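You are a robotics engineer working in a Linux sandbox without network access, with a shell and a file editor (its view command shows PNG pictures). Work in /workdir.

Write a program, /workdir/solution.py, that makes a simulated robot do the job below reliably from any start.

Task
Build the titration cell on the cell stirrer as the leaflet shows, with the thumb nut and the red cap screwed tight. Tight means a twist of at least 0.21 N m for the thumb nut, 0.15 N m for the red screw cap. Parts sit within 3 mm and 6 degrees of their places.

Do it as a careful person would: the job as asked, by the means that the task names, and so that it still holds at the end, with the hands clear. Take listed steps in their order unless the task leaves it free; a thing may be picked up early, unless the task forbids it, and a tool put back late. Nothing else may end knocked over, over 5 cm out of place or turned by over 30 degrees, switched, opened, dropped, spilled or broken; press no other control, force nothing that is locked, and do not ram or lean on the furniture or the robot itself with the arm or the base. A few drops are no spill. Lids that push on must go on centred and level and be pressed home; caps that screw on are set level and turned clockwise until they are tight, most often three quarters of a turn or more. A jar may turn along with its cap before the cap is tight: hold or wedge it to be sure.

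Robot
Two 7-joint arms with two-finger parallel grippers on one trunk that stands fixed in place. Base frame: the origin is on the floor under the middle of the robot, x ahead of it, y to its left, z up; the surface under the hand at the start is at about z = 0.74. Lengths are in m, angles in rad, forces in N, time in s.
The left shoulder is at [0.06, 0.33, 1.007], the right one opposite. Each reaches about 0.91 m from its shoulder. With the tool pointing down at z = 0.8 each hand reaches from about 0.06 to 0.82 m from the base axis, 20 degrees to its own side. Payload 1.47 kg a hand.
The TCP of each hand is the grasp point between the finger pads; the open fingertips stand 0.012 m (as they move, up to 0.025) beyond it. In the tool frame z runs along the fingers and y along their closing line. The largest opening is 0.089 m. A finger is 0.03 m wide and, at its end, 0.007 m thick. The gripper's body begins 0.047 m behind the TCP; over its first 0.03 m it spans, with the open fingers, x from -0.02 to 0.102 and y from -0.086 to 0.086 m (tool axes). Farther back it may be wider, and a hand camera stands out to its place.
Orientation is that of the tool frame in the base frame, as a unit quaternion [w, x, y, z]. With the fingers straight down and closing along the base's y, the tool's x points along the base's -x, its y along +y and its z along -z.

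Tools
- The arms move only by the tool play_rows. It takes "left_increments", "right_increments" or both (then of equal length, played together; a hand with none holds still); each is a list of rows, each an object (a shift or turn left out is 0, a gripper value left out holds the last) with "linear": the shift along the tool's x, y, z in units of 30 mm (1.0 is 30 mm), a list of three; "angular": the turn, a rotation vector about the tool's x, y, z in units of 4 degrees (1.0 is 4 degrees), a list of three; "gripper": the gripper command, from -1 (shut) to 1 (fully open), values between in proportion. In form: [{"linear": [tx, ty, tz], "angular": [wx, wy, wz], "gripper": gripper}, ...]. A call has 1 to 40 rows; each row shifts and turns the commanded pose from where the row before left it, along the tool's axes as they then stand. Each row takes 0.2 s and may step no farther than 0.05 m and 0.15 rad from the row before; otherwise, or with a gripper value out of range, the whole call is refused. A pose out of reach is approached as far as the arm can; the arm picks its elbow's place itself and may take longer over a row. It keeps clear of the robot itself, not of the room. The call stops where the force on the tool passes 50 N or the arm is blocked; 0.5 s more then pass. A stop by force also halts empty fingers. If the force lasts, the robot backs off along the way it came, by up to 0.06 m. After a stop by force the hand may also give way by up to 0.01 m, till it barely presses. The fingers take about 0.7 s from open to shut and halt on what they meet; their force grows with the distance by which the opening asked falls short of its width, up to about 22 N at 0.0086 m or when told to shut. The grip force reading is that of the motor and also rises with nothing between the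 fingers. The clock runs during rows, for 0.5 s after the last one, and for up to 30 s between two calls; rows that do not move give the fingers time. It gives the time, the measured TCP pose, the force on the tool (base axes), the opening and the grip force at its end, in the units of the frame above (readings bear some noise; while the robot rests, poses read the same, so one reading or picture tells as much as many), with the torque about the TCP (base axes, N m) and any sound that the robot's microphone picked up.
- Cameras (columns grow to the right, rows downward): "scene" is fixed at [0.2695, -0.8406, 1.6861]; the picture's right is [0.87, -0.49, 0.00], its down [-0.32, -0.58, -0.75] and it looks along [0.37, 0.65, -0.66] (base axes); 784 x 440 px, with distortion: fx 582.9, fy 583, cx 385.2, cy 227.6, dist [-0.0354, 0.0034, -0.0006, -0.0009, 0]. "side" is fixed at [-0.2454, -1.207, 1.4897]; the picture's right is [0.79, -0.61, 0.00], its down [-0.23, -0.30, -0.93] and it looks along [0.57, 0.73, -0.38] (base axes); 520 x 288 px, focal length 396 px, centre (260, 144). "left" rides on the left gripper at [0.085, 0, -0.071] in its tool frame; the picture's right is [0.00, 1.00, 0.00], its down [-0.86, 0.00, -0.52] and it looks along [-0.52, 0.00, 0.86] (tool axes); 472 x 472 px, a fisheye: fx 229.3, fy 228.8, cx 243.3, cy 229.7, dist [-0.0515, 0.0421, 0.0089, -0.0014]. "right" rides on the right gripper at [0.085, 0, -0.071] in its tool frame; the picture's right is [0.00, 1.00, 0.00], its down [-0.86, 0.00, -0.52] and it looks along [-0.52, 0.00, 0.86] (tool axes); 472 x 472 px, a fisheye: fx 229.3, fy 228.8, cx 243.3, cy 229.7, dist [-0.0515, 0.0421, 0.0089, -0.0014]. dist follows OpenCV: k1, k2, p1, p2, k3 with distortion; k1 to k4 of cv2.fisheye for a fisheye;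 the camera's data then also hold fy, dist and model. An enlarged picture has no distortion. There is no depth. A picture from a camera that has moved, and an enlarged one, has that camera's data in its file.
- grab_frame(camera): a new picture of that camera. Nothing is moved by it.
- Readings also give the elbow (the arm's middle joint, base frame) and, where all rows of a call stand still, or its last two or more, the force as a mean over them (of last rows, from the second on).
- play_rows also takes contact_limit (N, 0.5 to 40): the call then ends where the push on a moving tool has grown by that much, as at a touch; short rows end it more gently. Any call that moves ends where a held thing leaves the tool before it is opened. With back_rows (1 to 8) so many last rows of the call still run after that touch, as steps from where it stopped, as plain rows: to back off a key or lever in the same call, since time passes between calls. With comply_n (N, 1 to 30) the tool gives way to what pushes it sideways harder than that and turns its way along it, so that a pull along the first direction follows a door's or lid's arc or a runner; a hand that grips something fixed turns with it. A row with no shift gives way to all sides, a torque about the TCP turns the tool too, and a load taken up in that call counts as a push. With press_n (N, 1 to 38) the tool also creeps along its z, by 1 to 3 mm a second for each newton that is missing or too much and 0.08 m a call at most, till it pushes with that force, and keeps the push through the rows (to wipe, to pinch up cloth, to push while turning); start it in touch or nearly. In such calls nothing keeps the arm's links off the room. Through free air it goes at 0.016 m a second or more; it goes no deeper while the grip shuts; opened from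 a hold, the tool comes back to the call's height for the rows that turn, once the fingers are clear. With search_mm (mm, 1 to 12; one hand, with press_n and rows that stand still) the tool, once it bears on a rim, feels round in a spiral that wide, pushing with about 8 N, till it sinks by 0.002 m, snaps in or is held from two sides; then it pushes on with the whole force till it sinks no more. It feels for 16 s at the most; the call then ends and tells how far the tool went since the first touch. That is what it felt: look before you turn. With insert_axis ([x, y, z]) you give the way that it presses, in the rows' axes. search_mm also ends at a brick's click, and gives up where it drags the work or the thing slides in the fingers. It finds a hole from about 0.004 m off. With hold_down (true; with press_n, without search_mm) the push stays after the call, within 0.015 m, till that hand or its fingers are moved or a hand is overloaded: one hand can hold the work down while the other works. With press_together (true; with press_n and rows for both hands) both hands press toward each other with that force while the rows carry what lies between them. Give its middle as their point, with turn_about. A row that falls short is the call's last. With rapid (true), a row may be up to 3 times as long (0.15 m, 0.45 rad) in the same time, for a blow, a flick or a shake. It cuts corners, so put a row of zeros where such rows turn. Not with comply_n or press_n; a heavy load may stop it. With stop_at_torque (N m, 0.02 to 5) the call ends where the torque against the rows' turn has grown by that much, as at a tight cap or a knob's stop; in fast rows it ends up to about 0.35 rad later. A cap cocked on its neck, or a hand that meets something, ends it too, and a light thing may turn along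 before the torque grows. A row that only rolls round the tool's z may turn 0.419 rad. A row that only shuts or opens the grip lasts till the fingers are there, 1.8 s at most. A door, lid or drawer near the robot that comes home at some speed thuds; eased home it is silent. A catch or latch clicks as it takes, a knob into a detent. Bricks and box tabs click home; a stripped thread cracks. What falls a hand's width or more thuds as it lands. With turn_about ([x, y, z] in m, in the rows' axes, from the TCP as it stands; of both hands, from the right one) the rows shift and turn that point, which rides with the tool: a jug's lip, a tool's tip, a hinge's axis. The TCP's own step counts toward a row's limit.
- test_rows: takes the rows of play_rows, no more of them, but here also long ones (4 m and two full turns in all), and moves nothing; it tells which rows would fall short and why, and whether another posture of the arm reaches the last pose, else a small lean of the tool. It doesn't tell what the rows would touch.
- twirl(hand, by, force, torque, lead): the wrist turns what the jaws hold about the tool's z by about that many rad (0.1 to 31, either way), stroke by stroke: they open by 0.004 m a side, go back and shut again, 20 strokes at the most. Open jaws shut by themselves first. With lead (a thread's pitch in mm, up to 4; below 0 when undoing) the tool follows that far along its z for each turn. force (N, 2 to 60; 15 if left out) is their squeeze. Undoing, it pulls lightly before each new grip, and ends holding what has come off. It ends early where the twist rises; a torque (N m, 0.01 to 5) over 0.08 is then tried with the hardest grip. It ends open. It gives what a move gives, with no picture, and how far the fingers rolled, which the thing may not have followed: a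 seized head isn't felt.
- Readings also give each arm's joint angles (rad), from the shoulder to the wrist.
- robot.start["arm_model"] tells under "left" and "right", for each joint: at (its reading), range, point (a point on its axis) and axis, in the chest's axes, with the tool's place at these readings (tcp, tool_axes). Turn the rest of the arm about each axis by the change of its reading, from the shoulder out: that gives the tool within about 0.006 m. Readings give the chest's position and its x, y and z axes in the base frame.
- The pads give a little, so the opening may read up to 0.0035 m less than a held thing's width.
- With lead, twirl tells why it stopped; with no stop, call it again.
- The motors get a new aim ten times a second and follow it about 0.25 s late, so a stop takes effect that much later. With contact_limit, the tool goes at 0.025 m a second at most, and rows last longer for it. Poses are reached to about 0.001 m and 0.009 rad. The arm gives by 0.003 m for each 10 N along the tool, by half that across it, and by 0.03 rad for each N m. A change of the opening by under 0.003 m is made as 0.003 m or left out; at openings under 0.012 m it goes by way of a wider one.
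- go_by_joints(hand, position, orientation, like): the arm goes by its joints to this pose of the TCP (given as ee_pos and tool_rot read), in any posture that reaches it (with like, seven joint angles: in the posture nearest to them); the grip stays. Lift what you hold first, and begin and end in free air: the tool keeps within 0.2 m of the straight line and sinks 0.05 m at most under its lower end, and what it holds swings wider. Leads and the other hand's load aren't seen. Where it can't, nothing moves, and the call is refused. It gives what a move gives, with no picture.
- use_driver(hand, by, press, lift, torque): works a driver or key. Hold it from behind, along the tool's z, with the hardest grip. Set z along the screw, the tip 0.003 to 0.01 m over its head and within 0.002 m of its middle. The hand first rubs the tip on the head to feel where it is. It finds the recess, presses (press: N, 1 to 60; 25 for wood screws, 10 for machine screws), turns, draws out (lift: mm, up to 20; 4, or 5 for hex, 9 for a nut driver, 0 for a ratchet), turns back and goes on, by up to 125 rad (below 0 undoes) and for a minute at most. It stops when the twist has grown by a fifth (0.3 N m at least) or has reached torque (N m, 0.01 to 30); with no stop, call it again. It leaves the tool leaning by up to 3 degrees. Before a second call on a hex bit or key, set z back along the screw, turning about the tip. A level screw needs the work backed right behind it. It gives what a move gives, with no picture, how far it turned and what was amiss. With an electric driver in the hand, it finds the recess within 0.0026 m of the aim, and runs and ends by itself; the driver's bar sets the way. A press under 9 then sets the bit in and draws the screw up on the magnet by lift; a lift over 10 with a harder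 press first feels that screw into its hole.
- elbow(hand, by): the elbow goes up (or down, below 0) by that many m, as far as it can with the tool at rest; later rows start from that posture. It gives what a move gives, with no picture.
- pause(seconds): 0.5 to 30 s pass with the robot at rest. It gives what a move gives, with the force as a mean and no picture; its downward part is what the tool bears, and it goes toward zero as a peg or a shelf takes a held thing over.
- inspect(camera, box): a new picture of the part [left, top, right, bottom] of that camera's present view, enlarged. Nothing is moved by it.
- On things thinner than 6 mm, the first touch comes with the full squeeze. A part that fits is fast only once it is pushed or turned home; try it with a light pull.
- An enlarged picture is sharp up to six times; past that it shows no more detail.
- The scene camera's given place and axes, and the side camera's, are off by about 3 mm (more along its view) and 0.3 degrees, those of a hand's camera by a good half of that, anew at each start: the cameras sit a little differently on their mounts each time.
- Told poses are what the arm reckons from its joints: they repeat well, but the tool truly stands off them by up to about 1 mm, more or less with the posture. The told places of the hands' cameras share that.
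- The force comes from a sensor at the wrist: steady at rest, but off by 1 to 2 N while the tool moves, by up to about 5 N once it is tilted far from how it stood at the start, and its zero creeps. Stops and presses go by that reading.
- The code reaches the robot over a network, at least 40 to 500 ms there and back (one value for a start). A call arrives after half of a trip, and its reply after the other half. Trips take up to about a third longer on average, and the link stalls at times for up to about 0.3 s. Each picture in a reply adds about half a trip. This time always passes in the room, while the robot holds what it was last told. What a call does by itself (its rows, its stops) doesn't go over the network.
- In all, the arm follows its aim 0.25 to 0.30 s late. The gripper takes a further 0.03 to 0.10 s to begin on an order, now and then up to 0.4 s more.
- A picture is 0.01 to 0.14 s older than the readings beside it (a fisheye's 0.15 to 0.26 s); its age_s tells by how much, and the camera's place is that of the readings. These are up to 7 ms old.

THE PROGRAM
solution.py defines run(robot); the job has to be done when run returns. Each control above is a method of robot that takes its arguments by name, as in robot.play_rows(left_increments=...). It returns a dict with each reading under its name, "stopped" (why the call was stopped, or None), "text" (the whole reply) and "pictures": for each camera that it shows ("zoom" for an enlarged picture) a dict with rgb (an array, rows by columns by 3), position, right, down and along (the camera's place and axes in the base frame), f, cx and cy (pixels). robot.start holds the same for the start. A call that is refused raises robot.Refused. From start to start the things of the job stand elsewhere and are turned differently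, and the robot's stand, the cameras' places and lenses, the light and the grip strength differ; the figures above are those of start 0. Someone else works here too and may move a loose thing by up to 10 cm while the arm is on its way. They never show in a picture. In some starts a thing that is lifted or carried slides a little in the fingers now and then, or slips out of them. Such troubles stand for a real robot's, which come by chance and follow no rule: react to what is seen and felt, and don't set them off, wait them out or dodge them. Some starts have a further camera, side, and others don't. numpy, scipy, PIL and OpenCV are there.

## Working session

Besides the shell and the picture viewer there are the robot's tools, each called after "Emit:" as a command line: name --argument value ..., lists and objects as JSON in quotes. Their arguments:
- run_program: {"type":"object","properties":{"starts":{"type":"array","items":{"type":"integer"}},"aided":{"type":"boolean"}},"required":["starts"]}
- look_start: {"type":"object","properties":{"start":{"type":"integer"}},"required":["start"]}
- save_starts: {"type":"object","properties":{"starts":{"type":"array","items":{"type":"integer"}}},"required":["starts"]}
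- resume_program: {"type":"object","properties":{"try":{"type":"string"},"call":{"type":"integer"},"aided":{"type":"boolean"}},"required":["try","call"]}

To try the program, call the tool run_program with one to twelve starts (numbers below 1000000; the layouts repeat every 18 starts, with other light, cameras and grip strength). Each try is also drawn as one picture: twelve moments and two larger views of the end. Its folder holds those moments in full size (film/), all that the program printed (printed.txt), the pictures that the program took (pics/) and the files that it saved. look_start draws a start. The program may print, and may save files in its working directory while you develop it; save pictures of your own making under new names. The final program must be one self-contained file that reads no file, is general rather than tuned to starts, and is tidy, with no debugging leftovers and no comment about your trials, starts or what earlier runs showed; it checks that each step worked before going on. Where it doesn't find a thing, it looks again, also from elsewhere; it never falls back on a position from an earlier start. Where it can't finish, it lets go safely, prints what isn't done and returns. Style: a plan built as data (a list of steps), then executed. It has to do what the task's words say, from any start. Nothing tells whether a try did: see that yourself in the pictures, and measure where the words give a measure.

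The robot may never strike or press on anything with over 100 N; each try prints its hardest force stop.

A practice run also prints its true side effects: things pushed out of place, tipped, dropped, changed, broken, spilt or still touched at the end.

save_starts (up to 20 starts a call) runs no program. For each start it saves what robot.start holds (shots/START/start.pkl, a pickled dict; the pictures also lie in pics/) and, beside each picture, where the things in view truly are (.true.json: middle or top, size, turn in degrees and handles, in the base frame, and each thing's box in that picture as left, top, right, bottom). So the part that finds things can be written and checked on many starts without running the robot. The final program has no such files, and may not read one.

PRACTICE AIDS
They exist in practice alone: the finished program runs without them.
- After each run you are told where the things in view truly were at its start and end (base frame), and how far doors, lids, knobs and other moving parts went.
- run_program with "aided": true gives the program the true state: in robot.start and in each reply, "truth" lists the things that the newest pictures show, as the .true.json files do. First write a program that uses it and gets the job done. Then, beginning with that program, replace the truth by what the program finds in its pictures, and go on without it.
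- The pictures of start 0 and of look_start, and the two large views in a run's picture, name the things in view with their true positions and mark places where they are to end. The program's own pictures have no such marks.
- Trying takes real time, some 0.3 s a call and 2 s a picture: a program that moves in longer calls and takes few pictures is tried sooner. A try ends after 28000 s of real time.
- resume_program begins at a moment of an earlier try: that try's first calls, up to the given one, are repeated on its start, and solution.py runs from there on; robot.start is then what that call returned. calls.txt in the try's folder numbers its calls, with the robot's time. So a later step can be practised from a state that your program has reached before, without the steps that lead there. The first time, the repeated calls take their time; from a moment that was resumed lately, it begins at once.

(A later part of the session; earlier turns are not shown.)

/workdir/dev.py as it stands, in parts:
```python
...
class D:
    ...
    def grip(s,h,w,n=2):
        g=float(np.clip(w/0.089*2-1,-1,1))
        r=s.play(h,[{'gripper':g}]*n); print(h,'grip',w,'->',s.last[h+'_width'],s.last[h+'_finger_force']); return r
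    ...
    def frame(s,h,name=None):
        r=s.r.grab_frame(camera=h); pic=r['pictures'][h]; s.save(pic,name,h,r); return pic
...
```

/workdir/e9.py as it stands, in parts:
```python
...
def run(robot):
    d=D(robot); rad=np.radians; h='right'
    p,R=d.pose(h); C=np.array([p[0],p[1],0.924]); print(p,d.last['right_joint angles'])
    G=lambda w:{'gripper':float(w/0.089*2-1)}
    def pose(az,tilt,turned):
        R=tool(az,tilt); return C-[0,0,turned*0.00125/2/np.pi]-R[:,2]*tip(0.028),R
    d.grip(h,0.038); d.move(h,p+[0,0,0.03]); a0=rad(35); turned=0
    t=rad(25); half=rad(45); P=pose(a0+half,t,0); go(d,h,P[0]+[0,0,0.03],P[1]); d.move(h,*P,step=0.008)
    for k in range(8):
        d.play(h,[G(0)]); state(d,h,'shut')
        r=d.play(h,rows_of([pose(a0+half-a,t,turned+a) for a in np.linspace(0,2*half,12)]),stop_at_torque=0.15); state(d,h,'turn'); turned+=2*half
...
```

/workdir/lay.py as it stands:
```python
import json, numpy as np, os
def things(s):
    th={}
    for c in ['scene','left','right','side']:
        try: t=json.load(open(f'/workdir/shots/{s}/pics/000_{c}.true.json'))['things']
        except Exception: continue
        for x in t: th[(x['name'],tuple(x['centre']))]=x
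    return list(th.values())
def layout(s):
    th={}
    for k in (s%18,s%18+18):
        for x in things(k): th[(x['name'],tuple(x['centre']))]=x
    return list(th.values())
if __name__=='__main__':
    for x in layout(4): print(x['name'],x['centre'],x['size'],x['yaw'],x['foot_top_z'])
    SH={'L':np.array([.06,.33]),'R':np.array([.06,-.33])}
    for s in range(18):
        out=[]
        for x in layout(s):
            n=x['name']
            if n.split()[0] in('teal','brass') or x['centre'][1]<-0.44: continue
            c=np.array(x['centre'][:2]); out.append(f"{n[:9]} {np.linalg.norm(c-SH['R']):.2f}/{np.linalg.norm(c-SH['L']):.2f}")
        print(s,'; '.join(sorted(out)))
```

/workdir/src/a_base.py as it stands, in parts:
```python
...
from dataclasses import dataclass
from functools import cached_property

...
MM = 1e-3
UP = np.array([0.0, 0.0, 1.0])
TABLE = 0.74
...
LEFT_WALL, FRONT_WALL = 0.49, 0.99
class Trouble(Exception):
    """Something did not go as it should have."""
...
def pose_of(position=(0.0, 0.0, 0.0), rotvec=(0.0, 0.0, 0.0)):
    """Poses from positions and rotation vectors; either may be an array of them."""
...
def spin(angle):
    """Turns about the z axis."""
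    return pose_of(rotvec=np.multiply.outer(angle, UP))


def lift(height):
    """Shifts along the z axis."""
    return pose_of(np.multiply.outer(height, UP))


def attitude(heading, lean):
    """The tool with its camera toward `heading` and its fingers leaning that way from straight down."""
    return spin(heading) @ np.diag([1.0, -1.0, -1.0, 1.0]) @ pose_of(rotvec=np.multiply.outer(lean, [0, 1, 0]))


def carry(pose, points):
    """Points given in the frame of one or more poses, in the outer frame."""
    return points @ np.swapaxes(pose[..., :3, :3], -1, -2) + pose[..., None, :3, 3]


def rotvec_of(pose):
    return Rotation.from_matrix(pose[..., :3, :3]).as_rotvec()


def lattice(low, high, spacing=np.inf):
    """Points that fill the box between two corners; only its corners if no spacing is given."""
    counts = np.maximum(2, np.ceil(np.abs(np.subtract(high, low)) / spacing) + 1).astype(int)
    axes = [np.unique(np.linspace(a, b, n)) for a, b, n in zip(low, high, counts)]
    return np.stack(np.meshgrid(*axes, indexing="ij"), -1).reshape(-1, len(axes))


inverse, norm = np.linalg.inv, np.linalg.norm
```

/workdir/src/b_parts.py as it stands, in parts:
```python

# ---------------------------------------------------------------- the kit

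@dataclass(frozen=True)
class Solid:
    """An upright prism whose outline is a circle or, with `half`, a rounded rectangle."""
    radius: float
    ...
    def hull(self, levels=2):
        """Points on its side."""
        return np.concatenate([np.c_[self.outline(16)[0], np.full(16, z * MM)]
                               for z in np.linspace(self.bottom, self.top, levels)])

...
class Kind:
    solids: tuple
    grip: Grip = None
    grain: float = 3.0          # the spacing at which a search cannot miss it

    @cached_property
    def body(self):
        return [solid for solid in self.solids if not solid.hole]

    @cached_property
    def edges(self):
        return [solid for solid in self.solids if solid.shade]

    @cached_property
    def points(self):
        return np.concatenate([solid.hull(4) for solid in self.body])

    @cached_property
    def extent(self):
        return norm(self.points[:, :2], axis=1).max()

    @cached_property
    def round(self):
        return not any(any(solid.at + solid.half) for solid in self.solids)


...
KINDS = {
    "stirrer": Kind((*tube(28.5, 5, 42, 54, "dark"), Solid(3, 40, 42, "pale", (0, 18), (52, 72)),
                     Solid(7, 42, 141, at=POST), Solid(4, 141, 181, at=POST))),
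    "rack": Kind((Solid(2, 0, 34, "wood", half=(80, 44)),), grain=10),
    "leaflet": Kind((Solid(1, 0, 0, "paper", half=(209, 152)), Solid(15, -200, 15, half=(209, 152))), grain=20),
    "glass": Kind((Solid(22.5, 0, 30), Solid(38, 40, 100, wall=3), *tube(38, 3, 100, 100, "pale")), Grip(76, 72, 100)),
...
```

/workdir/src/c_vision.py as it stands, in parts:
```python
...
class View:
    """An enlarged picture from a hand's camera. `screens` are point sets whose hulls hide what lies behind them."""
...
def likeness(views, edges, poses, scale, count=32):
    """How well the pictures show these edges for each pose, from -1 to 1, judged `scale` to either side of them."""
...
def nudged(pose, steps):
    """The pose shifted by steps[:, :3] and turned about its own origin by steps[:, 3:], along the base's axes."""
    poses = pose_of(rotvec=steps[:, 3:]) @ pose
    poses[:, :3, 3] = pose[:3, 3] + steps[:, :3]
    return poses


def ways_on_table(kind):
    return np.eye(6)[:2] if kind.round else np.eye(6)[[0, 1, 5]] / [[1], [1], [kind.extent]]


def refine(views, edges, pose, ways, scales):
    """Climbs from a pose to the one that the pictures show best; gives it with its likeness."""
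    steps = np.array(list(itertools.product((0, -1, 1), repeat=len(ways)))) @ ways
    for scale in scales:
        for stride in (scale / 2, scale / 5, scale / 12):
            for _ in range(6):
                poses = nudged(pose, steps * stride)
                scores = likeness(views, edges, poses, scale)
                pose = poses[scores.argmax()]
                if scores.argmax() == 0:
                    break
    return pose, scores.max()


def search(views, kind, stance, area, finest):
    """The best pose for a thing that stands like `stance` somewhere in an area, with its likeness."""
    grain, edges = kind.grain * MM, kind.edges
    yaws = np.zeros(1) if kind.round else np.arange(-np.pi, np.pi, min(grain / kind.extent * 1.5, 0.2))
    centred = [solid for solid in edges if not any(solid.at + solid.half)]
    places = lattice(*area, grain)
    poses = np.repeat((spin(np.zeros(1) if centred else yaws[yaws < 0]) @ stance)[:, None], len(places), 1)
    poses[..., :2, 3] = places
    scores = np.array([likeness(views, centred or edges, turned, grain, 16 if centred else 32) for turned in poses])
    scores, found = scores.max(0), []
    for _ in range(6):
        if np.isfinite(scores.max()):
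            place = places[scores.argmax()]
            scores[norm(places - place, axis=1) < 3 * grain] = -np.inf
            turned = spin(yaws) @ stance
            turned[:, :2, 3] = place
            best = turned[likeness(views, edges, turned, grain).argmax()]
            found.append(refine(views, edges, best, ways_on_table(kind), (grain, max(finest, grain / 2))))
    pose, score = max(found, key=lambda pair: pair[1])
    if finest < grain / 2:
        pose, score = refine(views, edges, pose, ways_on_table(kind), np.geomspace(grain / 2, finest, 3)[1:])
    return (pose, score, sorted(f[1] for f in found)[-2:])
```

```bash
cd /workdir && ls runs/014_start5/pics | wc -l && python - <<'E'
s=open('src/c_vision.py').read()
s=s.replace("    return (pose, score, sorted(f[1] for f in found)[-2:])\n","    return pose, score\n")
open('src/c_vision.py','w').write(s)
s=open('src/b_parts.py').read()
s=s.replace('''    @cached_property
    def round(self):
        return not any(any(solid.at + solid.half) for solid in self.solids)
''','''    @cached_property
    def round(self):
        return not any(any(solid.at + solid.half) for solid in self.solids)

    def gap(self, pose, points, upward=1.0):
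        """Distance of points from such a thing, where that is small enough to matter."""
        local = carry(inverse(pose).astype(np.float32), points)
        near = (np.abs(local[:, 0]) < self.extent + FAR) & (np.abs(local[:, 1]) < self.extent + FAR)
        near &= local[:, 2] < self.points[:, 2].max() + FAR
        gaps = np.full(len(points), FAR, np.float32)
        gaps[near] = np.min([solid.gap(local[near], upward) for solid in self.body], 0)
        return gaps
''')
s=s.replace('''# ---------------------------------------------------------------- the kit
''','''# ---------------------------------------------------------------- the kit

FAR = 0.025     # a gap of this size is as good as any

''')
open('src/b_parts.py','w').write(s)
E
cat > src/d_hand.py <<'E'


# ---------------------------------------------------------------- hands and arms

CAMERA = np.array([85.0, 0.0, -71.0]) * MM
FULL_OPENING = 0.089
ELBOW_LIMIT = 0.352     # farther to the left, the elbow may meet the wall


def fingertip(opening):
    """How far the fingertips stand beyond the TCP."""
    return np.sqrt(0.055 ** 2 - (opening / 2 - 0.0095) ** 2) - 0.030


def finger_boxes(opening):
    """Plates, spines, knuckles and linkages of both fingers, as pairs of corners in the tool frame."""
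    boxes = [[(-16, 0, -40), (16, 7, 0)], [(-8.3, 7, -40), (8.3, 13.5, -8)], [(-14, 2, -58), (14, 17, -39)]]
    boxes += [[(-14, 10 + 7 * k, -80), (14, 17 + 7 * k, -44 - 6.5 * k)] for k in (1, 2, 3, 4)]
    boxes = MM * np.array(boxes) + (0, opening / 2, fingertip(opening))
    return np.concatenate([boxes, boxes * (1, -1, 1)])


PALM, *BACK_OF_HAND = MM * np.array([[(-22, -51, -150), (38, 51, -47)], [(-58, -19, -125), (-33, 19, -82)],
                                     [(75, -16, -104), (115, 16, -66)], [(-50, -50, -290), (50, 50, -150)]])


def hand_points(opening, spacing):
    """Points all over the hand and the wrist, in the tool frame."""
    fingers = [lattice(*box, spacing * (1 if box[1, 2] > 0 else 1.6)) for box in finger_boxes(opening)]
    return np.concatenate(fingers + [lattice(*box, spacing * 3.5) for box in (PALM, *BACK_OF_HAND)])


class Kinematics:
    """Joint angles and poses of one arm. Postures are solved with the elbow upright, in the arm's own plane."""

    def __init__(self, model, chest):
        self.told = np.array(model["at"])
        self.points = np.array(model["point"]) + chest
        self.axes = np.array(model["axis"]) / norm(model["axis"], axis=1, keepdims=True)
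        self.tool = pose_of(np.add(model["tcp"], chest), Rotation.from_matrix(model["tool_axes"]).inv().as_rotvec())

    def forward(self, angles):
        """For rows of angles: the tool's poses, and a point on each joint's axis with that axis."""
        pose, points, axes = np.tile(np.eye(4), (len(angles), 1, 1)), [], []
        for point, axis, change in zip(self.points, self.axes, (angles - self.told).T):
            points.append(carry(pose, point[None])[:, 0])
            axes.append(pose[:, :3, :3] @ axis)
            pose = pose @ pose_of(point, np.outer(change, axis)) @ pose_of(-point)
        return pose @ self.tool, np.stack(points, 1), np.stack(axes, 1)

    def solve(self, poses):
        """Angles for poses, and how much each posture strains the arm (infinite if it is out of reach)."""
        shape, poses = poses.shape[:-2], poses.reshape(-1, 4, 4)
        wrist = poses[:, :3, 3] - 0.247 * poses[:, :3, 2] - self.points[0]
        angles = np.tile([0.0, 0.2, 0.0, 1.6, 0.0, 1.2, 0.0], (len(poses), 1))
        angles[:, 0] = np.arctan2(wrist[:, 1], wrist[:, 0]) * self.axes[0, 2]
        tool, _, axes = self.forward(angles)
        wanted = inverse(tool) @ poses
        angles[:, 6] = np.arctan2(wanted[:, 1, 0], wanted[:, 0, 0]) * (axes[:, 6] * tool[:, :3, 2]).sum(1)
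        for _ in range(14):
            tool, points, axes = self.forward(angles)
            error = np.c_[poses[:, :3, 3] - tool[:, :3, 3], 0.25 * rotvec_of(poses @ inverse(tool))]
            moves = np.concatenate([np.cross(axes, tool[:, None, :3, 3] - points), 0.25 * axes], 2)
            moves[:, 2] = 0
            step = (moves @ np.linalg.solve(moves.mT @ moves + 1e-4 * np.eye(6), error[..., None]))[..., 0]
            angles += step * 0.4 / np.abs(step).max(1, keepdims=True).clip(0.4)
        elbow, bend, roll = angles[:, 3], angles[:, 5], np.abs(angles[:, 6])
        fine = (norm(error, axis=1) < MM) & (0.68 < elbow) & (elbow < 2.9) & (bend > 0.3) & (roll < 2.4)
        strain = np.where(fine & (points[:, 3, 1] < ELBOW_LIMIT), 3 * (1.1 - elbow).clip(0) + 0.1 * roll, np.inf)
        return angles.reshape(shape + (7,)), strain.reshape(shape)


class Arm:
    """The moves, the touch and the sight of one arm."""

    def __init__(self, robot, side, readings):
        self.robot, self.side, self.readings = robot, side, readings
        self.kinematics = Kinematics(robot.start["arm_model"][side], robot.start["chest position"])
        self.outward = 1 if side == "left" else -1
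        self.home = pose_of((0.22, 0.33 * self.outward, 1.15)) @ attitude(0.0, 0.26)
        self.hub = pose_of((0.45, 0.28 * self.outward, 1.12)) @ attitude(0.0, 0.26)
        self.camera_error, self.white = np.zeros(3), None
        self.load, self.in_hand = None, None        # the part that it holds, and its pose in the tool frame

    def read(self, what):
        return np.array(self.readings[f"{self.side}_{what}"])

    @property
    def pose(self):
        return pose_of(self.read("ee_pos"), Rotation.from_quat(np.roll(self.read("tool_rot"), -1)).as_rotvec())

    def call(self, control, may_stop=False, **arguments):
        try:
            reply = getattr(self.robot, control)(**arguments)
        except self.robot.Refused as refusal:
            raise Trouble(f"the {self.side} arm refused a move: {refusal}") from refusal
        self.readings.update(reply)
        if reply["stopped"] and not may_stop:
            raise Trouble(f"the {self.side} arm was stopped: {reply['stopped']}")
        return reply

    def play(self, rows, **options):
        """Plays rows; tells whether one of the options ended them early."""
        for first in range(0, len(rows), 40):
            arguments = {f"{self.side}_increments": rows[first:first + 40], **options}
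            if self.call("play_rows", may_stop=bool(options), **arguments)["stopped"]:
                return True
        return False

    def follow(self, poses, **options):
        """Moves the tool as it takes to get from the first of these poses through the others."""
        steps = inverse(poses[:-1]) @ poses[1:]
        rows = [{"linear": (step[:3, 3] / 0.03).tolist(), "angular": (rotvec_of(step) / np.radians(4)).tolist()}
                for step in steps]
        return self.play(rows, **options)

    def glide(self, goal, stride=0.015, **options):
        """Moves the tool along a straight line."""
        start = self.pose
        shift, turn = goal[:3, 3] - start[:3, 3], rotvec_of(goal @ inverse(start))
        count = int(max(norm(shift) / stride, norm(turn) / 0.12)) + 1
        return self.follow(nudged(start, np.outer(np.linspace(0, 1, count + 1), np.r_[shift, turn])), **options)

    def rise(self, height, stride=0.01, **options):
        return self.glide(lift(height) @ self.pose, stride, **options)

    def sink_to(self, height, force=5.0):
        """Lowers the TCP gently to a height or to a touch; gives how far short of the height it is."""
        self.rise(height - self.pose[2, 3], 0.003, contact_limit=force)
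        return self.pose[2, 3] - height

    def centre(self, point, target):
        """Brings a point of the tool frame right over a target."""
        for _ in range(4):
            error = (target - carry(self.pose, point[None])[0]) * (1, 1, 0)
            if norm(error) < 0.3 * MM:
                return
            self.glide(pose_of(error) @ self.pose)

    def feel(self):
        """Feels round for the hole under the held part and lets the part sink into it."""
        self.play([{}] * 8, press_n=8, search_mm=4, insert_axis=(-self.pose[2, :3]).tolist())

    def swing(self, pose, angles):
        quaternion = np.roll(Rotation.from_matrix(pose[:3, :3]).as_quat(), 1)
        self.call("go_by_joints", hand=self.side, position=pose[:3, 3].tolist(), orientation=quaternion.tolist(),
                  like=angles.tolist())

    def open_to(self, opening):
        self.play([{"gripper": float(np.clip(2 * opening / FULL_OPENING - 1, -1, 1))}])

    def rest(self):
        self.call("pause", seconds=0.5)

    def look(self, points, margin, screened=True):
        """An enlarged picture that takes in the points and a margin round them."""
        lens, tool = self.robot.start["pictures"][self.side], self.pose
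        right, down, along = CAMERA_AXES @ (carry(inverse(tool), points) - CAMERA).T
        aside = np.hypot(right, down) + 1e-9
        pixels = np.c_[right, down] * (lens["f"] * np.arctan2(aside, along) / aside)[:, None] + (lens["cx"], lens["cy"])
        half = np.clip(np.ptp(pixels, axis=0).max() / 2 + lens["f"] * margin / np.hypot(aside, along).mean(), 40, 140)
        middle = np.clip((pixels.min(0) + pixels.max(0)) / 2, half, len(lens["rgb"]) - half)
        corner, size = (middle - half).astype(int), int(2 * half)
        picture = self.call("inspect", camera=self.side, box=np.r_[corner, corner + size].tolist())["pictures"]["zoom"]
        boxes = [*finger_boxes(self.read("width")), PALM] if screened else []
        screens = [carry(tool, lattice(box.min(0) - MM, box.max(0) + MM)) for box in boxes]
        if screened and self.load:
            screens += [carry(tool @ self.in_hand, solid.hull()) for solid in KINDS[self.load].body]
        return View(picture, tool[:3, :3] @ self.camera_error, screens, self.white)

    def sight_fingers(self):
        """How far the camera is from its told place, judged by the open fingertips, and how clearly they show."""
        opening = self.read("width")
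        tips = self.pose @ lift(fingertip(opening)) @ attitude(0.0, 0.0)
        edges = [Solid(0.3, 0, 0, "dark", (0, side * (opening / MM / 2 + 3.75)), (15.7, 2.95)) for side in (-1, 1)]
        views = [self.look(carry(tips, edge.hull()), 0.005, screened=False) for edge in edges]
        seen, score = refine(views, edges, tips, np.eye(6)[:3], MM * np.array([4, 2, 1, 0.5]))
        return self.camera_error + (tips[:3, 3] - seen[:3, 3]) @ self.pose[:3, :3], score
E
sed -i 's/^FULL_OPENING = 0.089/CAMERA_AXES = np.array([[0.0, 1.0, 0.0], [-0.857, 0.0, -0.516], [-0.516, 0.0, 0.857]])\nFULL_OPENING = 0.089/' src/d_hand.py
cat > src/e_room.py <<'E'


# ---------------------------------------------------------------- the room: where things are, and ways round them

LEANS = np.radians(np.arange(0, 41, 5))
HEADINGS = np.radians(np.arange(0, 360, 10))
OFFSETS = np.array([-9.0, -4.5, 0.0, 4.5, 9.0])     # of a part's axis from the middle of the pads, mm
TO_TAKE, TO_LEAVE = 10 * MM, 5 * MM                 # how much wider than a part the fingers open
NEIGHBOUR = Kind((Solid(5, 0, 30, at=(0, -300), half=(400, 290)), Solid(5, 0, 270, at=(250, -350), half=(150, 290))))
RESTING_HAND = Kind((Solid(100, 0, 900),))


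def grasps_of(grip):
    """Tool poses in a part's frame, by lean, offset and heading, and how poor a hold each gives."""
    sine = np.sin(LEANS)[:, None]
    crossing = grip.floor + (OFFSETS + 16) * sine       # the height at which the pads' end crosses the part's axis
    overlap = np.minimum(grip.top - crossing, (15 - OFFSETS) / (sine + 1e-6))
    anchors = pose_of(np.r_[grip.at, 0] * MM) @ lift(crossing * MM)
    tools = pose_of(-np.outer(OFFSETS * MM, [1, 0, 0]) - fingertip(grip.width * MM) * UP)
    poses = anchors[:, :, None] @ attitude(HEADINGS[None, None], LEANS[:, None, None]) @ tools[None, :, None]
    cost = 1.7 * LEANS[:, None] + np.abs(OFFSETS + 12 * sine) / 15 + 0.3 * (6 - overlap).clip(0)
    return poses, np.where(overlap < 3, np.inf, cost)[..., None]


class Room:
    """What is known of the things on the table, and the planning that goes by it."""

    def __init__(self, arms):
        self.arms = arms
        self.where = {}     # poses of the things that are not in a hand
        self.on = {}        # what a thing stands in or on, if not the table

    def move(self, name, pose):
        """Notes a thing's new pose, and those of the things that stand on it."""
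        for other in [other for other, base in self.on.items() if base == name]:
            self.move(other, pose @ inverse(self.where[name]) @ self.where[other])
        self.where[name] = pose

    def clearance(self, arm, poses, points, without=None, upward=1.0):
        """For each tool pose, the smallest gap between points of the tool frame and anything else."""
        points = carry(poses.astype(np.float32), points.astype(np.float32))
        x, y, z = points.reshape(-1, 3).T
        gaps = np.minimum(np.minimum(FRONT_WALL - x, LEFT_WALL - y), np.minimum(upward * (z - TABLE), FAR))
        things = [(KINDS[name], pose) for name, pose in self.where.items() if name != without]
        things += [(RESTING_HAND, pose_of((*other.pose[:2, 3], TABLE))) for other in self.arms if other is not arm]
        for kind, pose in things + [(NEIGHBOUR, pose_of((0.6, -0.42, TABLE)))]:
            gaps = np.minimum(gaps, kind.gap(pose, points.reshape(-1, 3), upward))
        return gaps.reshape(points.shape[:-1]).min(-1)

    def moving_points(self, arm):
        points = hand_points(arm.read("width"), 0.011)
        return np.r_[points, carry(arm.in_hand, KINDS[arm.load].points)] if arm.load else points

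    def above(self, arm, pose, gap=0.018):
        """The lowest pose straight over this one at which the hand and its load are in free air."""
        poses = lift(np.arange(0.01, 0.2, 0.005)) @ pose
        free = self.clearance(arm, poses, self.moving_points(arm)) > gap
        return poses[free.argmax() if free.any() else 8]

    def route(self, arm, goal):
        """Poses and postures through which the arm gets to a pose by its joints, clear of everything."""
        def raised(pose):
            inward = (arm.kinematics.points[0] - pose[:3, 3]) * (1, 1, 0)
            return [pose_of(height * (UP + slant * inward / norm(inward))) @ pose
                    for height in (0.03, 0.06, 0.1, 0.15, 0.2) for slant in (0.0, 0.5)]

        stops = np.array([arm.pose, *raised(arm.pose), arm.hub, *raised(goal), goal])
        angles, strain = arm.kinematics.solve(stops)
        if np.isinf(strain[-1]):
            raise Trouble(f"the {arm.side} arm does not reach its goal")
        angles[0], points = arm.read("joint angles"), self.moving_points(arm)
        elbow_limit = max(ELBOW_LIMIT, arm.read("elbow")[1] + 3 * MM)
        needed = min(0.014, 0.8 * self.clearance(arm, stops[[0, -1]], points).min())

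        @cache
        def is_free(first, second):
            tools, joints, _ = arm.kinematics.forward(np.linspace(angles[first], angles[second], 30))
            tools[:, :3, 3] += np.linspace(*(stops[[first, second], :3, 3] - tools[[0, -1], :3, 3]), 30)
            return joints[:, 3, 1].max() < elbow_limit and self.clearance(arm, tools, points).min() > needed

        usable = np.flatnonzero(np.isfinite(strain))
        choices = [[[], *([[stop] for stop in usable if low <= stop < high])] for low, high in ((1, 11), (11, 12), (12, 22))]
        routes = [[0, *sum(via, []), 22] for via in itertools.product(*choices)]
        routes.sort(key=lambda route: (norm(np.diff(stops[route, :3, 3], axis=0), axis=1) + 0.03).sum())
        for route in routes:
            if all(is_free(*leg) for leg in itertools.pairwise(route)):
                return list(zip(stops[route[1:]], angles[route[1:]]))
        raise Trouble(f"the {arm.side} arm has no free way to its goal")

    def vantage(self, arm, pose, name):
        """A pose near this one from which the camera sees a thing past the load and the other things."""
        heading = spin(np.arctan2(pose[1, 0], pose[0, 0]))
        shifts = carry(heading, lattice((-0.12, -0.09, 0.0), (0.0, 0.09, 0.12), 0.0301))
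        poses = pose_of(shifts) @ pose
        targets = carry(self.where[name], KINDS[name].rim)
        eyes = carry(poses, CAMERA[None])
        sights = eyes[:, :, None] + (targets - eyes)[:, :, None] * np.linspace(0.1, 0.96, 36)[:, None]
        sights = sights.reshape(len(poses), -1, 3)
        hidden = np.min([KINDS[other].gap(at, sights.reshape(-1, 3)) for other, at in self.where.items()
                         if other != name], 0) < 0
        if arm.load:
            hidden |= KINDS[arm.load].gap(arm.in_hand, carry(inverse(poses), sights).reshape(-1, 3)) < 2 * MM
        toward = carry(inverse(poses), targets).mean(1) - CAMERA
        askew = np.arccos(toward @ CAMERA_AXES[2] / norm(toward, axis=1) * 0.999)
        cost = 4 * hidden.reshape(len(poses), len(targets), -1).any(2).mean(1) + 6 * norm(shifts, axis=1) + askew ** 2
        cost += 0.3 * arm.kinematics.solve(poses)[1]
        cost[self.clearance(arm, poses, self.moving_points(arm)) < 0.015] = np.inf
        return poses[cost.argmin()] if np.isfinite(cost.min()) else pose

    def effort(self, arm, name, tools, spare, headroom):
        """The cost of working on a part at tool poses (by lean, offset and heading) and of rising from there."""
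        plain = tools[:, len(OFFSETS) // 2, None]
        strain = arm.kinematics.solve(np.array([plain, lift(headroom) @ plain]))[1].max(0)
        cost = np.repeat(strain, len(OFFSETS), 1)
        points = hand_points(min(FULL_OPENING, KINDS[name].grip.width * MM + spare), 0.006)
        gaps = self.clearance(arm, tools[np.isfinite(cost)], points, without=name, upward=3.0)
        cost[np.isfinite(cost)] += np.where(gaps > 0.3 * MM, 4 * MM / gaps.clip(0.3 * MM), np.inf)
        return cost

    def plan_transfer(self, name, seat, depth):
        """The arm, and its tool's poses in the part's frame now and when seated, that move a part best."""
        kind, (grasps, hold) = KINDS[name], grasps_of(KINDS[name].grip)
        options = []
        for arm in self.arms:
            taking = hold + self.effort(arm, name, self.where[name] @ grasps, TO_TAKE, 0.06)
            leaving = self.effort(arm, name, seat @ grasps, TO_LEAVE, depth + 0.03)
            total = taking + (leaving.min(2, keepdims=True) if kind.round else leaving)
            best = np.unravel_index(total.argmin(), total.shape)
            last = best[:2] + (leaving[best[:2]].argmin(),) if kind.round else best
            options.append((total[best], arm, grasps[best], grasps[last]))
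        return cheapest(options, f"no grasp takes the {name} to its place")

    def plan_strokes(self, name, tight):
        """The arm, its tool's pose in a screw part's frame at the start of a stroke, and the stroke's angle."""
        grasps, hold = grasps_of(KINDS[name].grip)
        options = []
        for arm in self.arms:
            worst = cost = hold + self.effort(arm, name, tight @ grasps, TO_TAKE, 0.04)
            for count in range(1, 14):
                worst = np.maximum(worst, np.roll(cost, count, 2))
                best = np.unravel_index(worst.argmin(), worst.shape)
                options.append((worst[best] + 12 / count, arm, grasps[best], count * HEADINGS[1]))
        return cheapest(options, f"no grasp turns the {name}")


def cheapest(options, complaint):
    cost, *choice = min(options, key=lambda option: option[0])
    if np.isinf(cost):
        raise Trouble(complaint)
    return choice
E
python - <<'E'
s=open('/workdir/src/a_base.py').read().replace('from functools import cached_property','from functools import cache, cached_property'); open('/workdir/src/a_base.py','w').write(s)
s=open('/workdir/src/b_parts.py').read()
s=s.replace('''    @cached_property
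    def extent(self):''','''    @cached_property
    def rim(self):
        """Points on the upper edges by which it is known."""
        return np.concatenate([solid.hull()[16::2] for solid in self.edges])

    @cached_property
    def extent(self):''')
open('/workdir/src/b_parts.py','w').write(s)
E
python -c "import numpy; print(numpy.__version__)"
```

```text
42
2.3.5
```

```bash
cd /workdir && df -h . | tail -1; ls runs/014_start5/pics | head -6; head -5 runs/014_start5/calls.txt; sed -i 's/moves.mT/np.swapaxes(moves, 1, 2)/' src/d_hand.py
cat > src/f_job.py <<'E'


# ---------------------------------------------------------------- the job

SURVEY_SPOTS = {"left": ((0.70, 0.28), (0.46, 0.28), (0.62, 0.06)), "right": ((0.70, -0.2), (0.46, -0.26), (0.46, 0.0))}
CLEAR = 0.45        # the likeness from which a thing counts as seen
CLOSE_SCALES = MM * np.array([4.0, 2.0, 1.0, 0.6])


class Job:
    """The skills of which the steps are made."""

    def __init__(self, robot):
        readings = dict(robot.start)
        self.arms = [Arm(robot, side, readings) for side in ("left", "right")]
        self.room = Room(self.arms)
        self.where = self.room.where

    def go(self, arm, goal):
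        for pose, angles in self.room.route(arm, goal):
            arm.swing(pose, angles)

    def park(self, arm):
        if norm(arm.pose[:3, 3] - arm.home[:3, 3]) > 0.02:
            self.go(arm, arm.home)

    def make_way_for(self, arm):
        for other in self.arms:
            if other is not arm:
                self.park(other)

    # -------- finding things

    def overlook(self, arm, spot):
        """Brings the camera high over a spot of the table."""
        heading = np.arctan2(*np.subtract(spot, arm.kinematics.points[0, :2])[::-1])
        self.go(arm, pose_of((*spot, 1.16)) @ attitude(heading, 0.26) @ pose_of(-CAMERA))
        arm.rest()

    def survey(self):
        """Pictures of the whole bench; on the way each camera is set right by its own fingers."""
        views = []
        for arm in self.arms:
            arm.open_to(FULL_OPENING)
            clearest = 0.2
            for spot in SURVEY_SPOTS[arm.side]:
                self.overlook(arm, spot)
                if clearest < 0.7:
                    error, score = arm.sight_fingers()
                    if score > clearest:
                        arm.camera_error, clearest = error, score
                views.append(arm.look(np.array([[*spot, TABLE]]), 0.22))
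                arm.white = views[-1].white
            self.park(arm)
        return views

    def find_kit(self):
        views = self.survey()
        for name in LOOSE:
            stance = lift(TABLE) @ (LEAFLET_STANCE if name == "leaflet" else np.eye(4))
            pose, score = search(views, KINDS[name], stance, BENCH, KINDS[name].grain * MM / 2)
            if score < CLEAR:
                raise Trouble(f"the {name} is not to be seen")
            self.where[name] = pose

        def filled(rack):
            return {name: pose_of(carry(rack, MM * np.array([slot]))[0]) for name, slot in RACKED.items()}

        self.where.update(max(map(filled, self.where["rack"] @ spin(np.array([0, np.pi]))), key=lambda parts: sum(
            likeness(views, KINDS[name].edges, pose[None], 4 * MM)[0] for name, pose in parts.items())))
        self.room.on.update(dict.fromkeys(RACKED, "rack"))

    def measure(self, arm, name):
        """Takes a close look at a thing where it should be; gives its pose, or None if it is not there."""
        kind = KINDS[name]
        arm.rest()
        view = arm.look(carry(self.where[name], kind.rim), 0.015)
        pose, score = refine([view], kind.edges, self.where[name], ways_on_table(kind), CLOSE_SCALES)
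        return pose if score > CLEAR else None

    def seek(self, arm, name):
        """Looks for a thing that is no longer where it was: round that place, then all over the bench."""
        kind, old = KINDS[name], self.where[name]
        for spot in (old[:2, 3], *SURVEY_SPOTS[arm.side]):
            self.overlook(arm, spot)
            view = arm.look(np.array([[*spot, TABLE]]), 0.2)
            pose, score = search([view], kind, lift(old[2, 3]), BENCH, kind.grain * MM / 2)
            if score > CLEAR + 0.1:
                return self.room.move(name, pose)
        raise Trouble(f"the {name} is not to be seen")

    def confirm(self, arm, name):
        """Updates a thing's place from a close look; tells whether it was about where it was thought to be."""
        pose = self.measure(arm, name)
        if pose is None:
            self.seek(arm, name)
            return False
        shift = norm(pose[:3, 3] - self.where[name][:3, 3])
        self.room.move(name, pose)
        return shift < 8 * MM

    # -------- handling things

    def close_on(self, arm, name, grasp):
        """Lowers the open fingers round a part and grips it."""
        grip, goal = KINDS[name].grip, self.where[name] @ grasp
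        anchor = np.r_[grip.at, grip.top] * MM
        over = (KINDS[name].points[:, 2].max() - grip.floor * MM) + 4 * MM
        arm.glide(lift(over) @ goal, 0.012, contact_limit=8)
        arm.centre(carry(inverse(grasp), anchor[None])[0], carry(self.where[name], anchor[None])[0])
        short = arm.sink_to(goal[2, 3], 6.0)
        if short > 3 * MM:
            raise Trouble(f"a finger met something beside the {name}")
        arm.open_to(0.0)
        if not -4 < arm.read("width") / MM - grip.width < 1.5:
            raise Trouble(f"the fingers did not close on the {name}")
        in_hand = inverse(arm.pose) @ self.where[name]
        in_hand[1, 3] -= carry(in_hand, anchor[None])[0, 1]
        return in_hand

    def take(self, step):
        """Picks a part up; gives the arm that holds it, and its tool's pose in the seated part's frame."""
        name = step.part
        for _ in range(4):
            arm, grasp, last = self.room.plan_transfer(name, step.let_go_at(self.where), step.depth * MM)
            self.make_way_for(arm)
            arm.open_to(KINDS[name].grip.width * MM + TO_TAKE)
            over = KINDS[name].points[:, 2].max() - KINDS[name].grip.floor * MM
            self.go(arm, self.room.above(arm, lift(over) @ self.where[name] @ grasp))
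            if self.confirm(arm, name):
                arm.in_hand, arm.load = self.close_on(arm, name, grasp), name
                del self.where[name]
                self.room.on.pop(name, None)
                arm.glide(self.room.above(arm, arm.pose), 0.008)
                return arm, last
        raise Trouble(f"the {name} does not stay where it is seen")

    def check_hold(self, arm):
        kind = KINDS[arm.load]
        pose = arm.pose @ arm.in_hand
        load, arm.load = arm.load, None
        view = arm.look(carry(pose, kind.points), 0.008)
        arm.load = load
        return view

    def bring(self, arm, step, last):
        """Carries the held part over its place and lowers it home."""
        for _ in range(3):
            hover = self.room.above(arm, lift(step.depth * MM) @ step.let_go_at(self.where) @ last)
            self.go(arm, self.room.vantage(arm, hover, step.base))
            if self.confirm(arm, step.base):
                break
        else:
            raise Trouble(f"the {step.base} does not stay where it is seen")
        self.check_hold(arm)
        seat, key = step.let_go_at(self.where), np.r_[step.key, 0][None] * MM
        goal = seat @ last if KINDS[step.part].round else seat @ inverse(arm.in_hand)
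        goal[:3, 3] += (carry(seat, key) - carry(goal @ arm.in_hand, key))[0]
        self.go(arm, self.room.above(arm, lift(step.depth * MM) @ goal))
        arm.glide(lift((step.depth + 4) * MM) @ goal, 0.008, contact_limit=6)
        arm.centre(carry(arm.in_hand, key)[0], carry(seat, key)[0])
        if step.drop:
            return arm.sink_to(goal[2, 3])
        short = arm.sink_to(goal[2, 3] - 3 * MM) - 3 * MM
        if short > min(2.5, step.depth / 2) * MM:
            arm.feel()
            short = arm.sink_to(goal[2, 3] - 3 * MM) - 3 * MM
        if short > 2.5 * MM:
            raise Trouble(f"the {step.part} does not go in")
        arm.rise(0.5 * MM)

    def let_go(self, arm, name):
        """Opens the fingers a little and draws them straight up."""
        arm.open_to(KINDS[name].grip.width * MM + TO_LEAVE)
        arm.load = None
        arm.glide(self.room.above(arm, arm.pose), 0.008)

    def twist(self, arm, axis):
        """The torque that the hand feels about a vertical axis."""
        return (arm.read("wrist_torque") + np.cross(arm.pose[:3, 3] - axis, arm.read("wrist_force")))[2]


@dataclass(frozen=True)
class Fit:
    """Takes a part and sets it into or onto its base."""
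    part: str
    base: str
    seat: tuple             # where its foot comes to rest, in the base's frame
    depth: float            # how far it goes in
    key: tuple = (0, 0)     # the point of it that has to enter first
    drop: float = 0         # how far over its seat the fingers have to let go

    def __str__(self):
        return f"fit the {self.part}"

    def let_go_at(self, where):
        return where[self.base] @ pose_of(MM * (self.seat + self.drop * UP))

    def __call__(self, job):
        arm, last = job.take(self)
        job.bring(arm, self, last)
        seat = job.where[self.part] = job.where[self.base] @ pose_of(MM * np.array(self.seat))
        job.room.on[self.part] = self.base
        job.let_go(arm, self.part)
        job.go(arm, job.room.vantage(arm, arm.pose, self.part))
        pose = job.measure(arm, self.part)
        if pose is None or norm(pose[:3, 3] - seat[:3, 3]) > 3 * MM:
            print(f"the {self.part} is not seen in its place")
        else:
            job.where[self.part] = pose


@dataclass(frozen=True)
class Screw:
    """Turns a part that rests on its thread clockwise, stroke by stroke, until it is tight."""
    part: str
    pitch: float
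    travel: float           # about how far it goes down
    torque: float

    def __str__(self):
        return f"screw the {self.part} tight"

    def __call__(self, job):
        name, where, opening = self.part, job.where, KINDS[self.part].grip.width * MM + TO_TAKE
        arm, grasp, stroke = job.room.plan_strokes(name, lift(-self.travel * MM) @ where[name])
        job.make_way_for(arm)
        arm.open_to(opening)
        job.go(arm, job.room.above(arm, lift(0.015) @ where[name] @ grasp))
        job.confirm(arm, name)
        job.close_on(arm, name, grasp)
        start, turned = where[name], 0.0

        def arc(first, last, step):
            angles = np.linspace(first, last, int(abs(last - first) / step) + 2)
            down = np.minimum((turned + (angles - first) * (last > first)) * self.pitch / (2 * np.pi), self.travel)
            return start @ lift(-down * MM) @ spin(-angles) @ grasp

        def angle():
            return (-rotvec_of(inverse(start) @ arm.pose @ inverse(grasp))[2] + 1) % (2 * np.pi) - 1

        def regrip():
            arm.open_to(opening)
            arm.follow(np.r_[[arm.pose], arc(angle(), 0.0, 0.14)])
            arm.rest()
            idle = job.twist(arm, start[:3, 3])
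            arm.open_to(0.0)
            return idle

        while turned < 2 * np.pi * (self.travel / self.pitch + 2.5):
            snug = arm.follow(np.r_[[arm.pose], arc(0.0, stroke, 0.11)], stop_at_torque=0.1)
            turned += angle()
            idle = regrip()
            if snug:
                for _ in range(int(stroke / 0.05)):
                    arm.follow(start @ spin(np.array([0.0, -0.05])) @ inverse(start) @ arm.pose)
                    arm.rest()
                    if job.twist(arm, start[:3, 3]) - idle > self.torque:
                        where[name] = start @ lift(-self.travel * MM)
                        return job.let_go(arm, name)
                regrip()
        raise Trouble(f"the {name} does not get tight")


PLAN = [
    Fit("glass", "stirrer", (0, 0, 42), 12),
    Fit("disc", "glass", (0, 0, 4), 43, drop=53),
    Fit("lid", "stirrer", (0, 0, 135), 38, key=POST),
    Fit("thumb nut", "lid", (*POST, 43), 3),
    Screw("thumb nut", 1.25, 7.7, 0.29),
    Fit("septum", "lid", (*NECK, 34), 7),
    Fit("red cap", "lid", (*NECK, 38), 11),
    Screw("red cap", 3.0, 7.0, 0.22),
    Fit("right sleeve", "lid", (*RIGHT_PORT, 7), 12),
    Fit("left sleeve", "lid", (*LEFT_PORT, 7), 12),
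    Fit("wide sleeve", "lid", (*WIDE_PORT, 7), 12),
    Fit("black electrode", "left sleeve", (0, 0, -43), 64),
    Fit("gas tube", "right sleeve", (0, 0, -43), 64),
    Fit("generator", "wide sleeve", (0, 0, -43), 64),
    Fit("drying tube", "generator", (0, 0, 78), 12),
]


def run(robot):
    job = Job(robot)
    job.find_kit()
    for step in PLAN:
        step(job)
    for arm in job.arms:
        job.park(arm)
E
cat > harness.py <<'E'


# ======== development harness (not part of the final program)
import pickle as _pk, time as _tm, traceback as _tb, sys as _sys
TN={'stirrer':'cell stirrer','rack':'electrode holder','leaflet':'cell leaflet','glass':'glass cell body','disc':'stirring disc','lid':'cell lid','thumb nut':'thumb nut','red cap':'red screw cap','generator':'generator electrode','septum':'rubber septum','wide sleeve':'wide joint sleeve','left sleeve':'narrow joint sleeve','right sleeve':'narrow joint sleeve','black electrode':'black indicator electrode','gas tube':'gas inlet tube','drying tube':'orange drying tube'}
_LOG=open('log.txt','w'); _PICS=[]; _S={'job':None,'n':0,'truth':None}
def _log(*a): print(*a,file=_LOG,flush=True)
def _r(x,n=1): return np.round(np.asarray(x,float),n).tolist()
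def _tpose(t,name):
    p=pose_of([t['centre'][0],t['centre'][1],t['foot_top_z'][0]])@spin(np.radians(t['yaw']))
    return p@pose_of((0,-0.018,0)) if name in('lid','stirrer') else p
def _vs(name,pose,truth=None):
    ts=[t for t in (truth or _S['truth'] or []) if t['name']==TN[name]]
    if not ts or pose is None: return ''
    t=min(ts,key=lambda t:norm(_tpose(t,name)[:3,3]-pose[:3,3])); q=_tpose(t,name)
    return f"err {_r((pose-q)[:3,3]*1e3)} tilt {t['tilt']}"+('' if KINDS[name].round else f" yaw {np.degrees(rotvec_of(inverse(q)@pose)[2]):.1f}")
class _Spy:
    def __init__(s,r): s.r=r; s.start=r.start; s.Refused=r.Refused
    def __getattr__(s,k):
        def f(**a):
            _S['n']+=1
            try: r=getattr(s.r,k)(**a)
            except s.Refused as e: _log('  REFUSED',k,e); raise
            h=a.get('hand') or a.get('camera') or ('left' if 'left_increments' in a else 'right' if 'right_increments' in a else _S.get('h','left')); _S['h']=h
            if k in('inspect','grab_frame'):
                _S['truth']=r.get('truth'); j=_S['job']; arm=[x for x in j.arms if x.side==h][0]
                p=r['pictures']['zoom' if k=='inspect' else h]
                _PICS.append(dict({x:v for x,v in p.items() if x!='rgb'},png=cv2.imencode('.png',p['rgb'])[1] if 0 else None,n=_S['n'],side=h,tool=arm.pose,width=float(arm.read('width')),truth=r.get('truth'),where=dict(j.where),load=arm.load,in_hand=arm.in_hand,cam=arm.camera_error,white=arm.white,why=[f.name for f in _tb.extract_stack()[-7:-1]],step=_S.get('step')))
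            else:
                rows=a.get(h+'_increments') or []
                o={x:v for x,v in a.items() if x in('contact_limit','press_n','stop_at_torque','force','torque','by')}
                if rows and 'gripper' in rows[0]: o['grip']=round((rows[0]['gripper']+1)*44.5,1)
                extra=' | '.join(l for l in r['text'].split('\n') if l and not l.startswith(('left_','right_','chest','time_s','left joints','right joints','stops so','stopped')))
                _log(f"  {_S['n']} t{r['time_s']:.0f} {h[0]} {k[:4]}{len(rows) or ''} {o or ''} p{_r(np.array(r[h+'_ee_pos'])*1e3)} F{_r(r[h+'_wrist_force'])} T{_r(r[h+'_wrist_torque'],2)} w{r[h+'_width']*1e3:.1f}/{r[h+'_finger_force']:.0f} j3 {r[h+'_joint angles'][2]:.2f}",('STOP '+r['stopped'][:110]) if r['stopped'] else '',extra[:200])
            return r
        return f
def _wrap(cls,name,after):
    f=getattr(cls,name)
    def g(*a,**k):
        t=_tm.process_time()
        try: r=f(*a,**k)
        except Trouble as e: _log('!',name,'Trouble:',e); raise
        after(r,_tm.process_time()-t,*a); return r
    setattr(cls,name,g)
def _desc(g): return f"lean {np.degrees(np.arcsin(np.clip(g[2,0],-1,1))):.0f} head {np.degrees(np.arctan2(g[1,0],g[0,0])):.0f} p{_r(g[:3,3]*1e3)}"
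_refine=refine
def refine(*a,**k):
    r=_refine(*a,**k); _S['fit']=r; return r
_cheapest=cheapest
def cheapest(options,c):
    _S['cost']=min(o[0] for o in options); return _cheapest(options,c)
_wrap(Job,'measure',lambda r,t,j,arm,name,*a:_log(f"> {_S['n']} measure {name} score {_S['fit'][1]:.2f} moved {_r((_S['fit'][0]-j.where[name])[:2,3]*1e3)} head {np.degrees(np.arctan2(arm.pose[1,0],arm.pose[0,0])):.0f}",_vs(name,_S['fit'][0])))
_wrap(Arm,'sight_fingers',lambda r,t,arm:_log(f"> {_S['n']} fingers {arm.side} {_r(r[0]*1e3,2)} {r[1]:.2f}"))
_wrap(Job,'check_hold',lambda r,t,j,arm,*a:_log(f"> {_S['n']} hold {arm.load}",_vs(arm.load,arm.pose@arm.in_hand) if arm.load else ''))
_wrap(Room,'plan_transfer',lambda r,t,ro,name,*a:_log(f"> plan {name} {r[0].side} cost {_S['cost']:.1f} {_desc(r[1])} -> {_desc(r[2])} cpu {t:.1f}"))
_wrap(Room,'plan_strokes',lambda r,t,ro,name,*a:_log(f"> strokes {name} {r[0].side} cost {_S['cost']:.1f} {_desc(r[1])} stroke {r[2]:.2f} cpu {t:.1f}"))
_wrap(Room,'route',lambda r,t,*a:t>1.5 and _log(f"> route {len(r)} cpu {t:.1f}"))
_wrap(Job,'seek',lambda r,t,j,arm,name,*a:_log(f"> SEEK {name} {_r(j.where[name][:3,3]*1e3)}",_vs(name,j.where[name])))
for _c in (Fit,Screw):
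    def _mk(f):
        def g(s,*a,**k): _S['step']=str(s); _log('==',s,'call',_S['n']); return f(s,*a,**k)
        return g
    _c.__call__=_mk(_c.__call__)
_init=Job.__init__
def _i(s,r): _init(s,r); _S['job']=s
Job.__init__=_i
_run=run
def run(robot):
    try: _run(_Spy(robot))
    except Exception as e: _log(_tb.format_exc()); print('EXC',_S.get('step'),repr(e)[:150])
    finally: _pk.dump(_PICS,open('meta.pkl','wb'))
E
cat > mk.sh <<'E'
#!/bin/bash
cd /workdir; cat src/[a-z]_*.py > prog.py; if [ "$1" = final ]; then cp prog.py solution.py; else cat prog.py harness.py > solution.py; fi; python -c "import ast;ast.parse(open('solution.py').read())"; wc -l prog.py
E
chmod +x mk.sh; ./mk.sh
cat > tp.py <<'E'
import sys,time,pickle
exec(open('prog.py').read())
from lay import layout
TN={'stirrer':'cell stirrer','rack':'electrode holder','glass':'glass cell body','disc':'stirring disc','lid':'cell lid','thumb nut':'thumb nut','red cap':'red screw cap','generator':'generator electrode'}
LEAF={0:(.897,-.09),1:(.878,-.202),2:(.839,-.02),3:(.913,-.109),5:(.864,-.127),6:(.859,-.132),7:(.888,-.088),8:(.829,-.019),9:(.82,-.142),10:(.806,-.147),12:(.83,-.08),13:(.789,-.061)}
class Fake:
    class Refused(Exception): pass
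    def __init__(s,n): s.start=pickle.load(open(f'shots/{n}/start.pkl','rb'))
def world(job,s):
    for t in layout(s):
        for n,tn in TN.items():
            if t['name']==tn:
                p=pose_of([*t['centre'][:2],TABLE])
                if not KINDS[n].round: p=p@spin(np.radians(t['yaw']))
                job.where[n]=p@pose_of((0,-0.018,0)) if n in('lid','stirrer') else p
        if t['name']=='rubber septum': rk=pose_of([*t['centre'][:2],TABLE])@spin(np.radians(t['yaw']))@pose_of((-.06,.026,0))
    job.where['rack']=rk
    for n,sl in RACKED.items(): job.where[n]=pose_of(carry(rk,MM*np.array([sl]))[0])
    far=max(carry(p,KINDS[n].points)[:,0].max() for n,p in job.where.items() if p[1,3]<0.1)
    job.where['leaflet']=pose_of((*LEAF.get(s,(max(far+0.095,0.79),-0.1)),TABLE))@spin(-np.pi/2)@LEAFLET_STANCE
def setp(arm,pose,q=None):
    if q is None: q=arm.kinematics.solve(pose[None])[0][0]
    r=arm.readings; h=arm.side; r[h+'_ee_pos']=pose[:3,3]; r[h+'_tool_rot']=np.roll(Rotation.from_matrix(pose[:3,:3]).as_quat(),1); r[h+'_joint angles']=q; r[h+'_elbow']=arm.kinematics.forward(q[None])[1][0,3]
N=[0]
def sw(a,p,q): N[0]+=1; setp(a,p,q)
Arm.swing=sw
Arm.rest=lambda a:None
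Arm.open_to=lambda a,w:a.readings.__setitem__(a.side+'_width',min(w,0.089))
_ch=cheapest; C=[0]
def cheapest(o,c): C[0]=min(x[0] for x in o); return _ch(o,c)
def d(g): return f"{np.degrees(np.arcsin(g[2,0])):.0f}"
if __name__=='__main__':
  for s in map(int,sys.argv[1].split(',')) if len(sys.argv)>1 else range(18):
    job=Job(Fake(s)); out=[]; t0=time.time(); N[0]=0; room=job.room
    try:
        for arm in job.arms:
            for spot in SURVEY_SPOTS[arm.side]: job.overlook(arm,spot)
            job.park(arm)
        world(job,s)
        for st in PLAN:
            n=st.part; k=KINDS[n]
            if isinstance(st,Fit):
                arm,g,l=room.plan_transfer(n,st.let_go_at(job.where),st.depth*MM); out.append(f"{n[:3]} {arm.side[0]}{d(g)}:{C[0]:.1f}")
                job.make_way_for(arm); arm.open_to(k.grip.width*MM+TO_TAKE); over=k.points[:,2].max()-k.grip.floor*MM
                job.go(arm,room.above(arm,lift(over)@job.where[n]@g)); setp(arm,job.where[n]@g); arm.open_to(k.grip.width*MM); arm.load,arm.in_hand=n,inverse(g); del job.where[n]
                setp(arm,room.above(arm,arm.pose)); goal=st.let_go_at(job.where)@l; hov=room.above(arm,lift(st.depth*MM)@goal)
                job.go(arm,room.vantage(arm,hov,st.base)); job.go(arm,hov); arm.load=None; job.where[n]=job.where[st.base]@pose_of(MM*np.array(st.seat))
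                arm.open_to(k.grip.width*MM+TO_LEAVE); setp(arm,room.above(arm,goal)); job.go(arm,room.vantage(arm,arm.pose,n))
            else:
                arm,g,stroke=room.plan_strokes(n,lift(-st.travel*MM)@job.where[n]); out.append(f"S {arm.side[0]}{d(g)}/{stroke:.1f}:{C[0]:.1f}")
                job.make_way_for(arm); job.go(arm,room.above(arm,lift(.015)@job.where[n]@g)); job.where[n]=lift(-st.travel*MM)@job.where[n]
        for arm in job.arms: job.park(arm)
    except Trouble as e: out.append('TROUBLE '+str(e))
    print(s,'|'.join(out),N[0],f'{time.time()-t0:.0f}s',flush=True)
E
python tp.py 4,3
```

```text
/dev/vda        252G  2.0G   80G   3% /
000_left.json
000_left.png
000_right.json
000_right.png
000_scene.json
000_scene.png
1 2.0 s go_by_joints
2 5.6 s go_by_joints
3 8.6 s go_by_joints
4 9.6 s play_rows
5 9.7 s grab_frame
936 prog.py
4 gla r0:0.3|dis r5:2.4|lid r15:1.1|thu r0:0.9|S r0/2.3:1.4|sep r5:2.0|red r0:0.8|S r0/2.3:1.5|rig r0:2.1|lef r0:2.1|wid r0:2.3|bla r0:1.0|gas r0:0.8|gen r0:1.2|dry r0:0.4 76 21s
3 gla l15:0.9|dis l10:3.0|lid l15:1.0|thu l30:1.8|S l40/1.6:3.5|TROUBLE no grasp takes the septum to its place 32 5s
```

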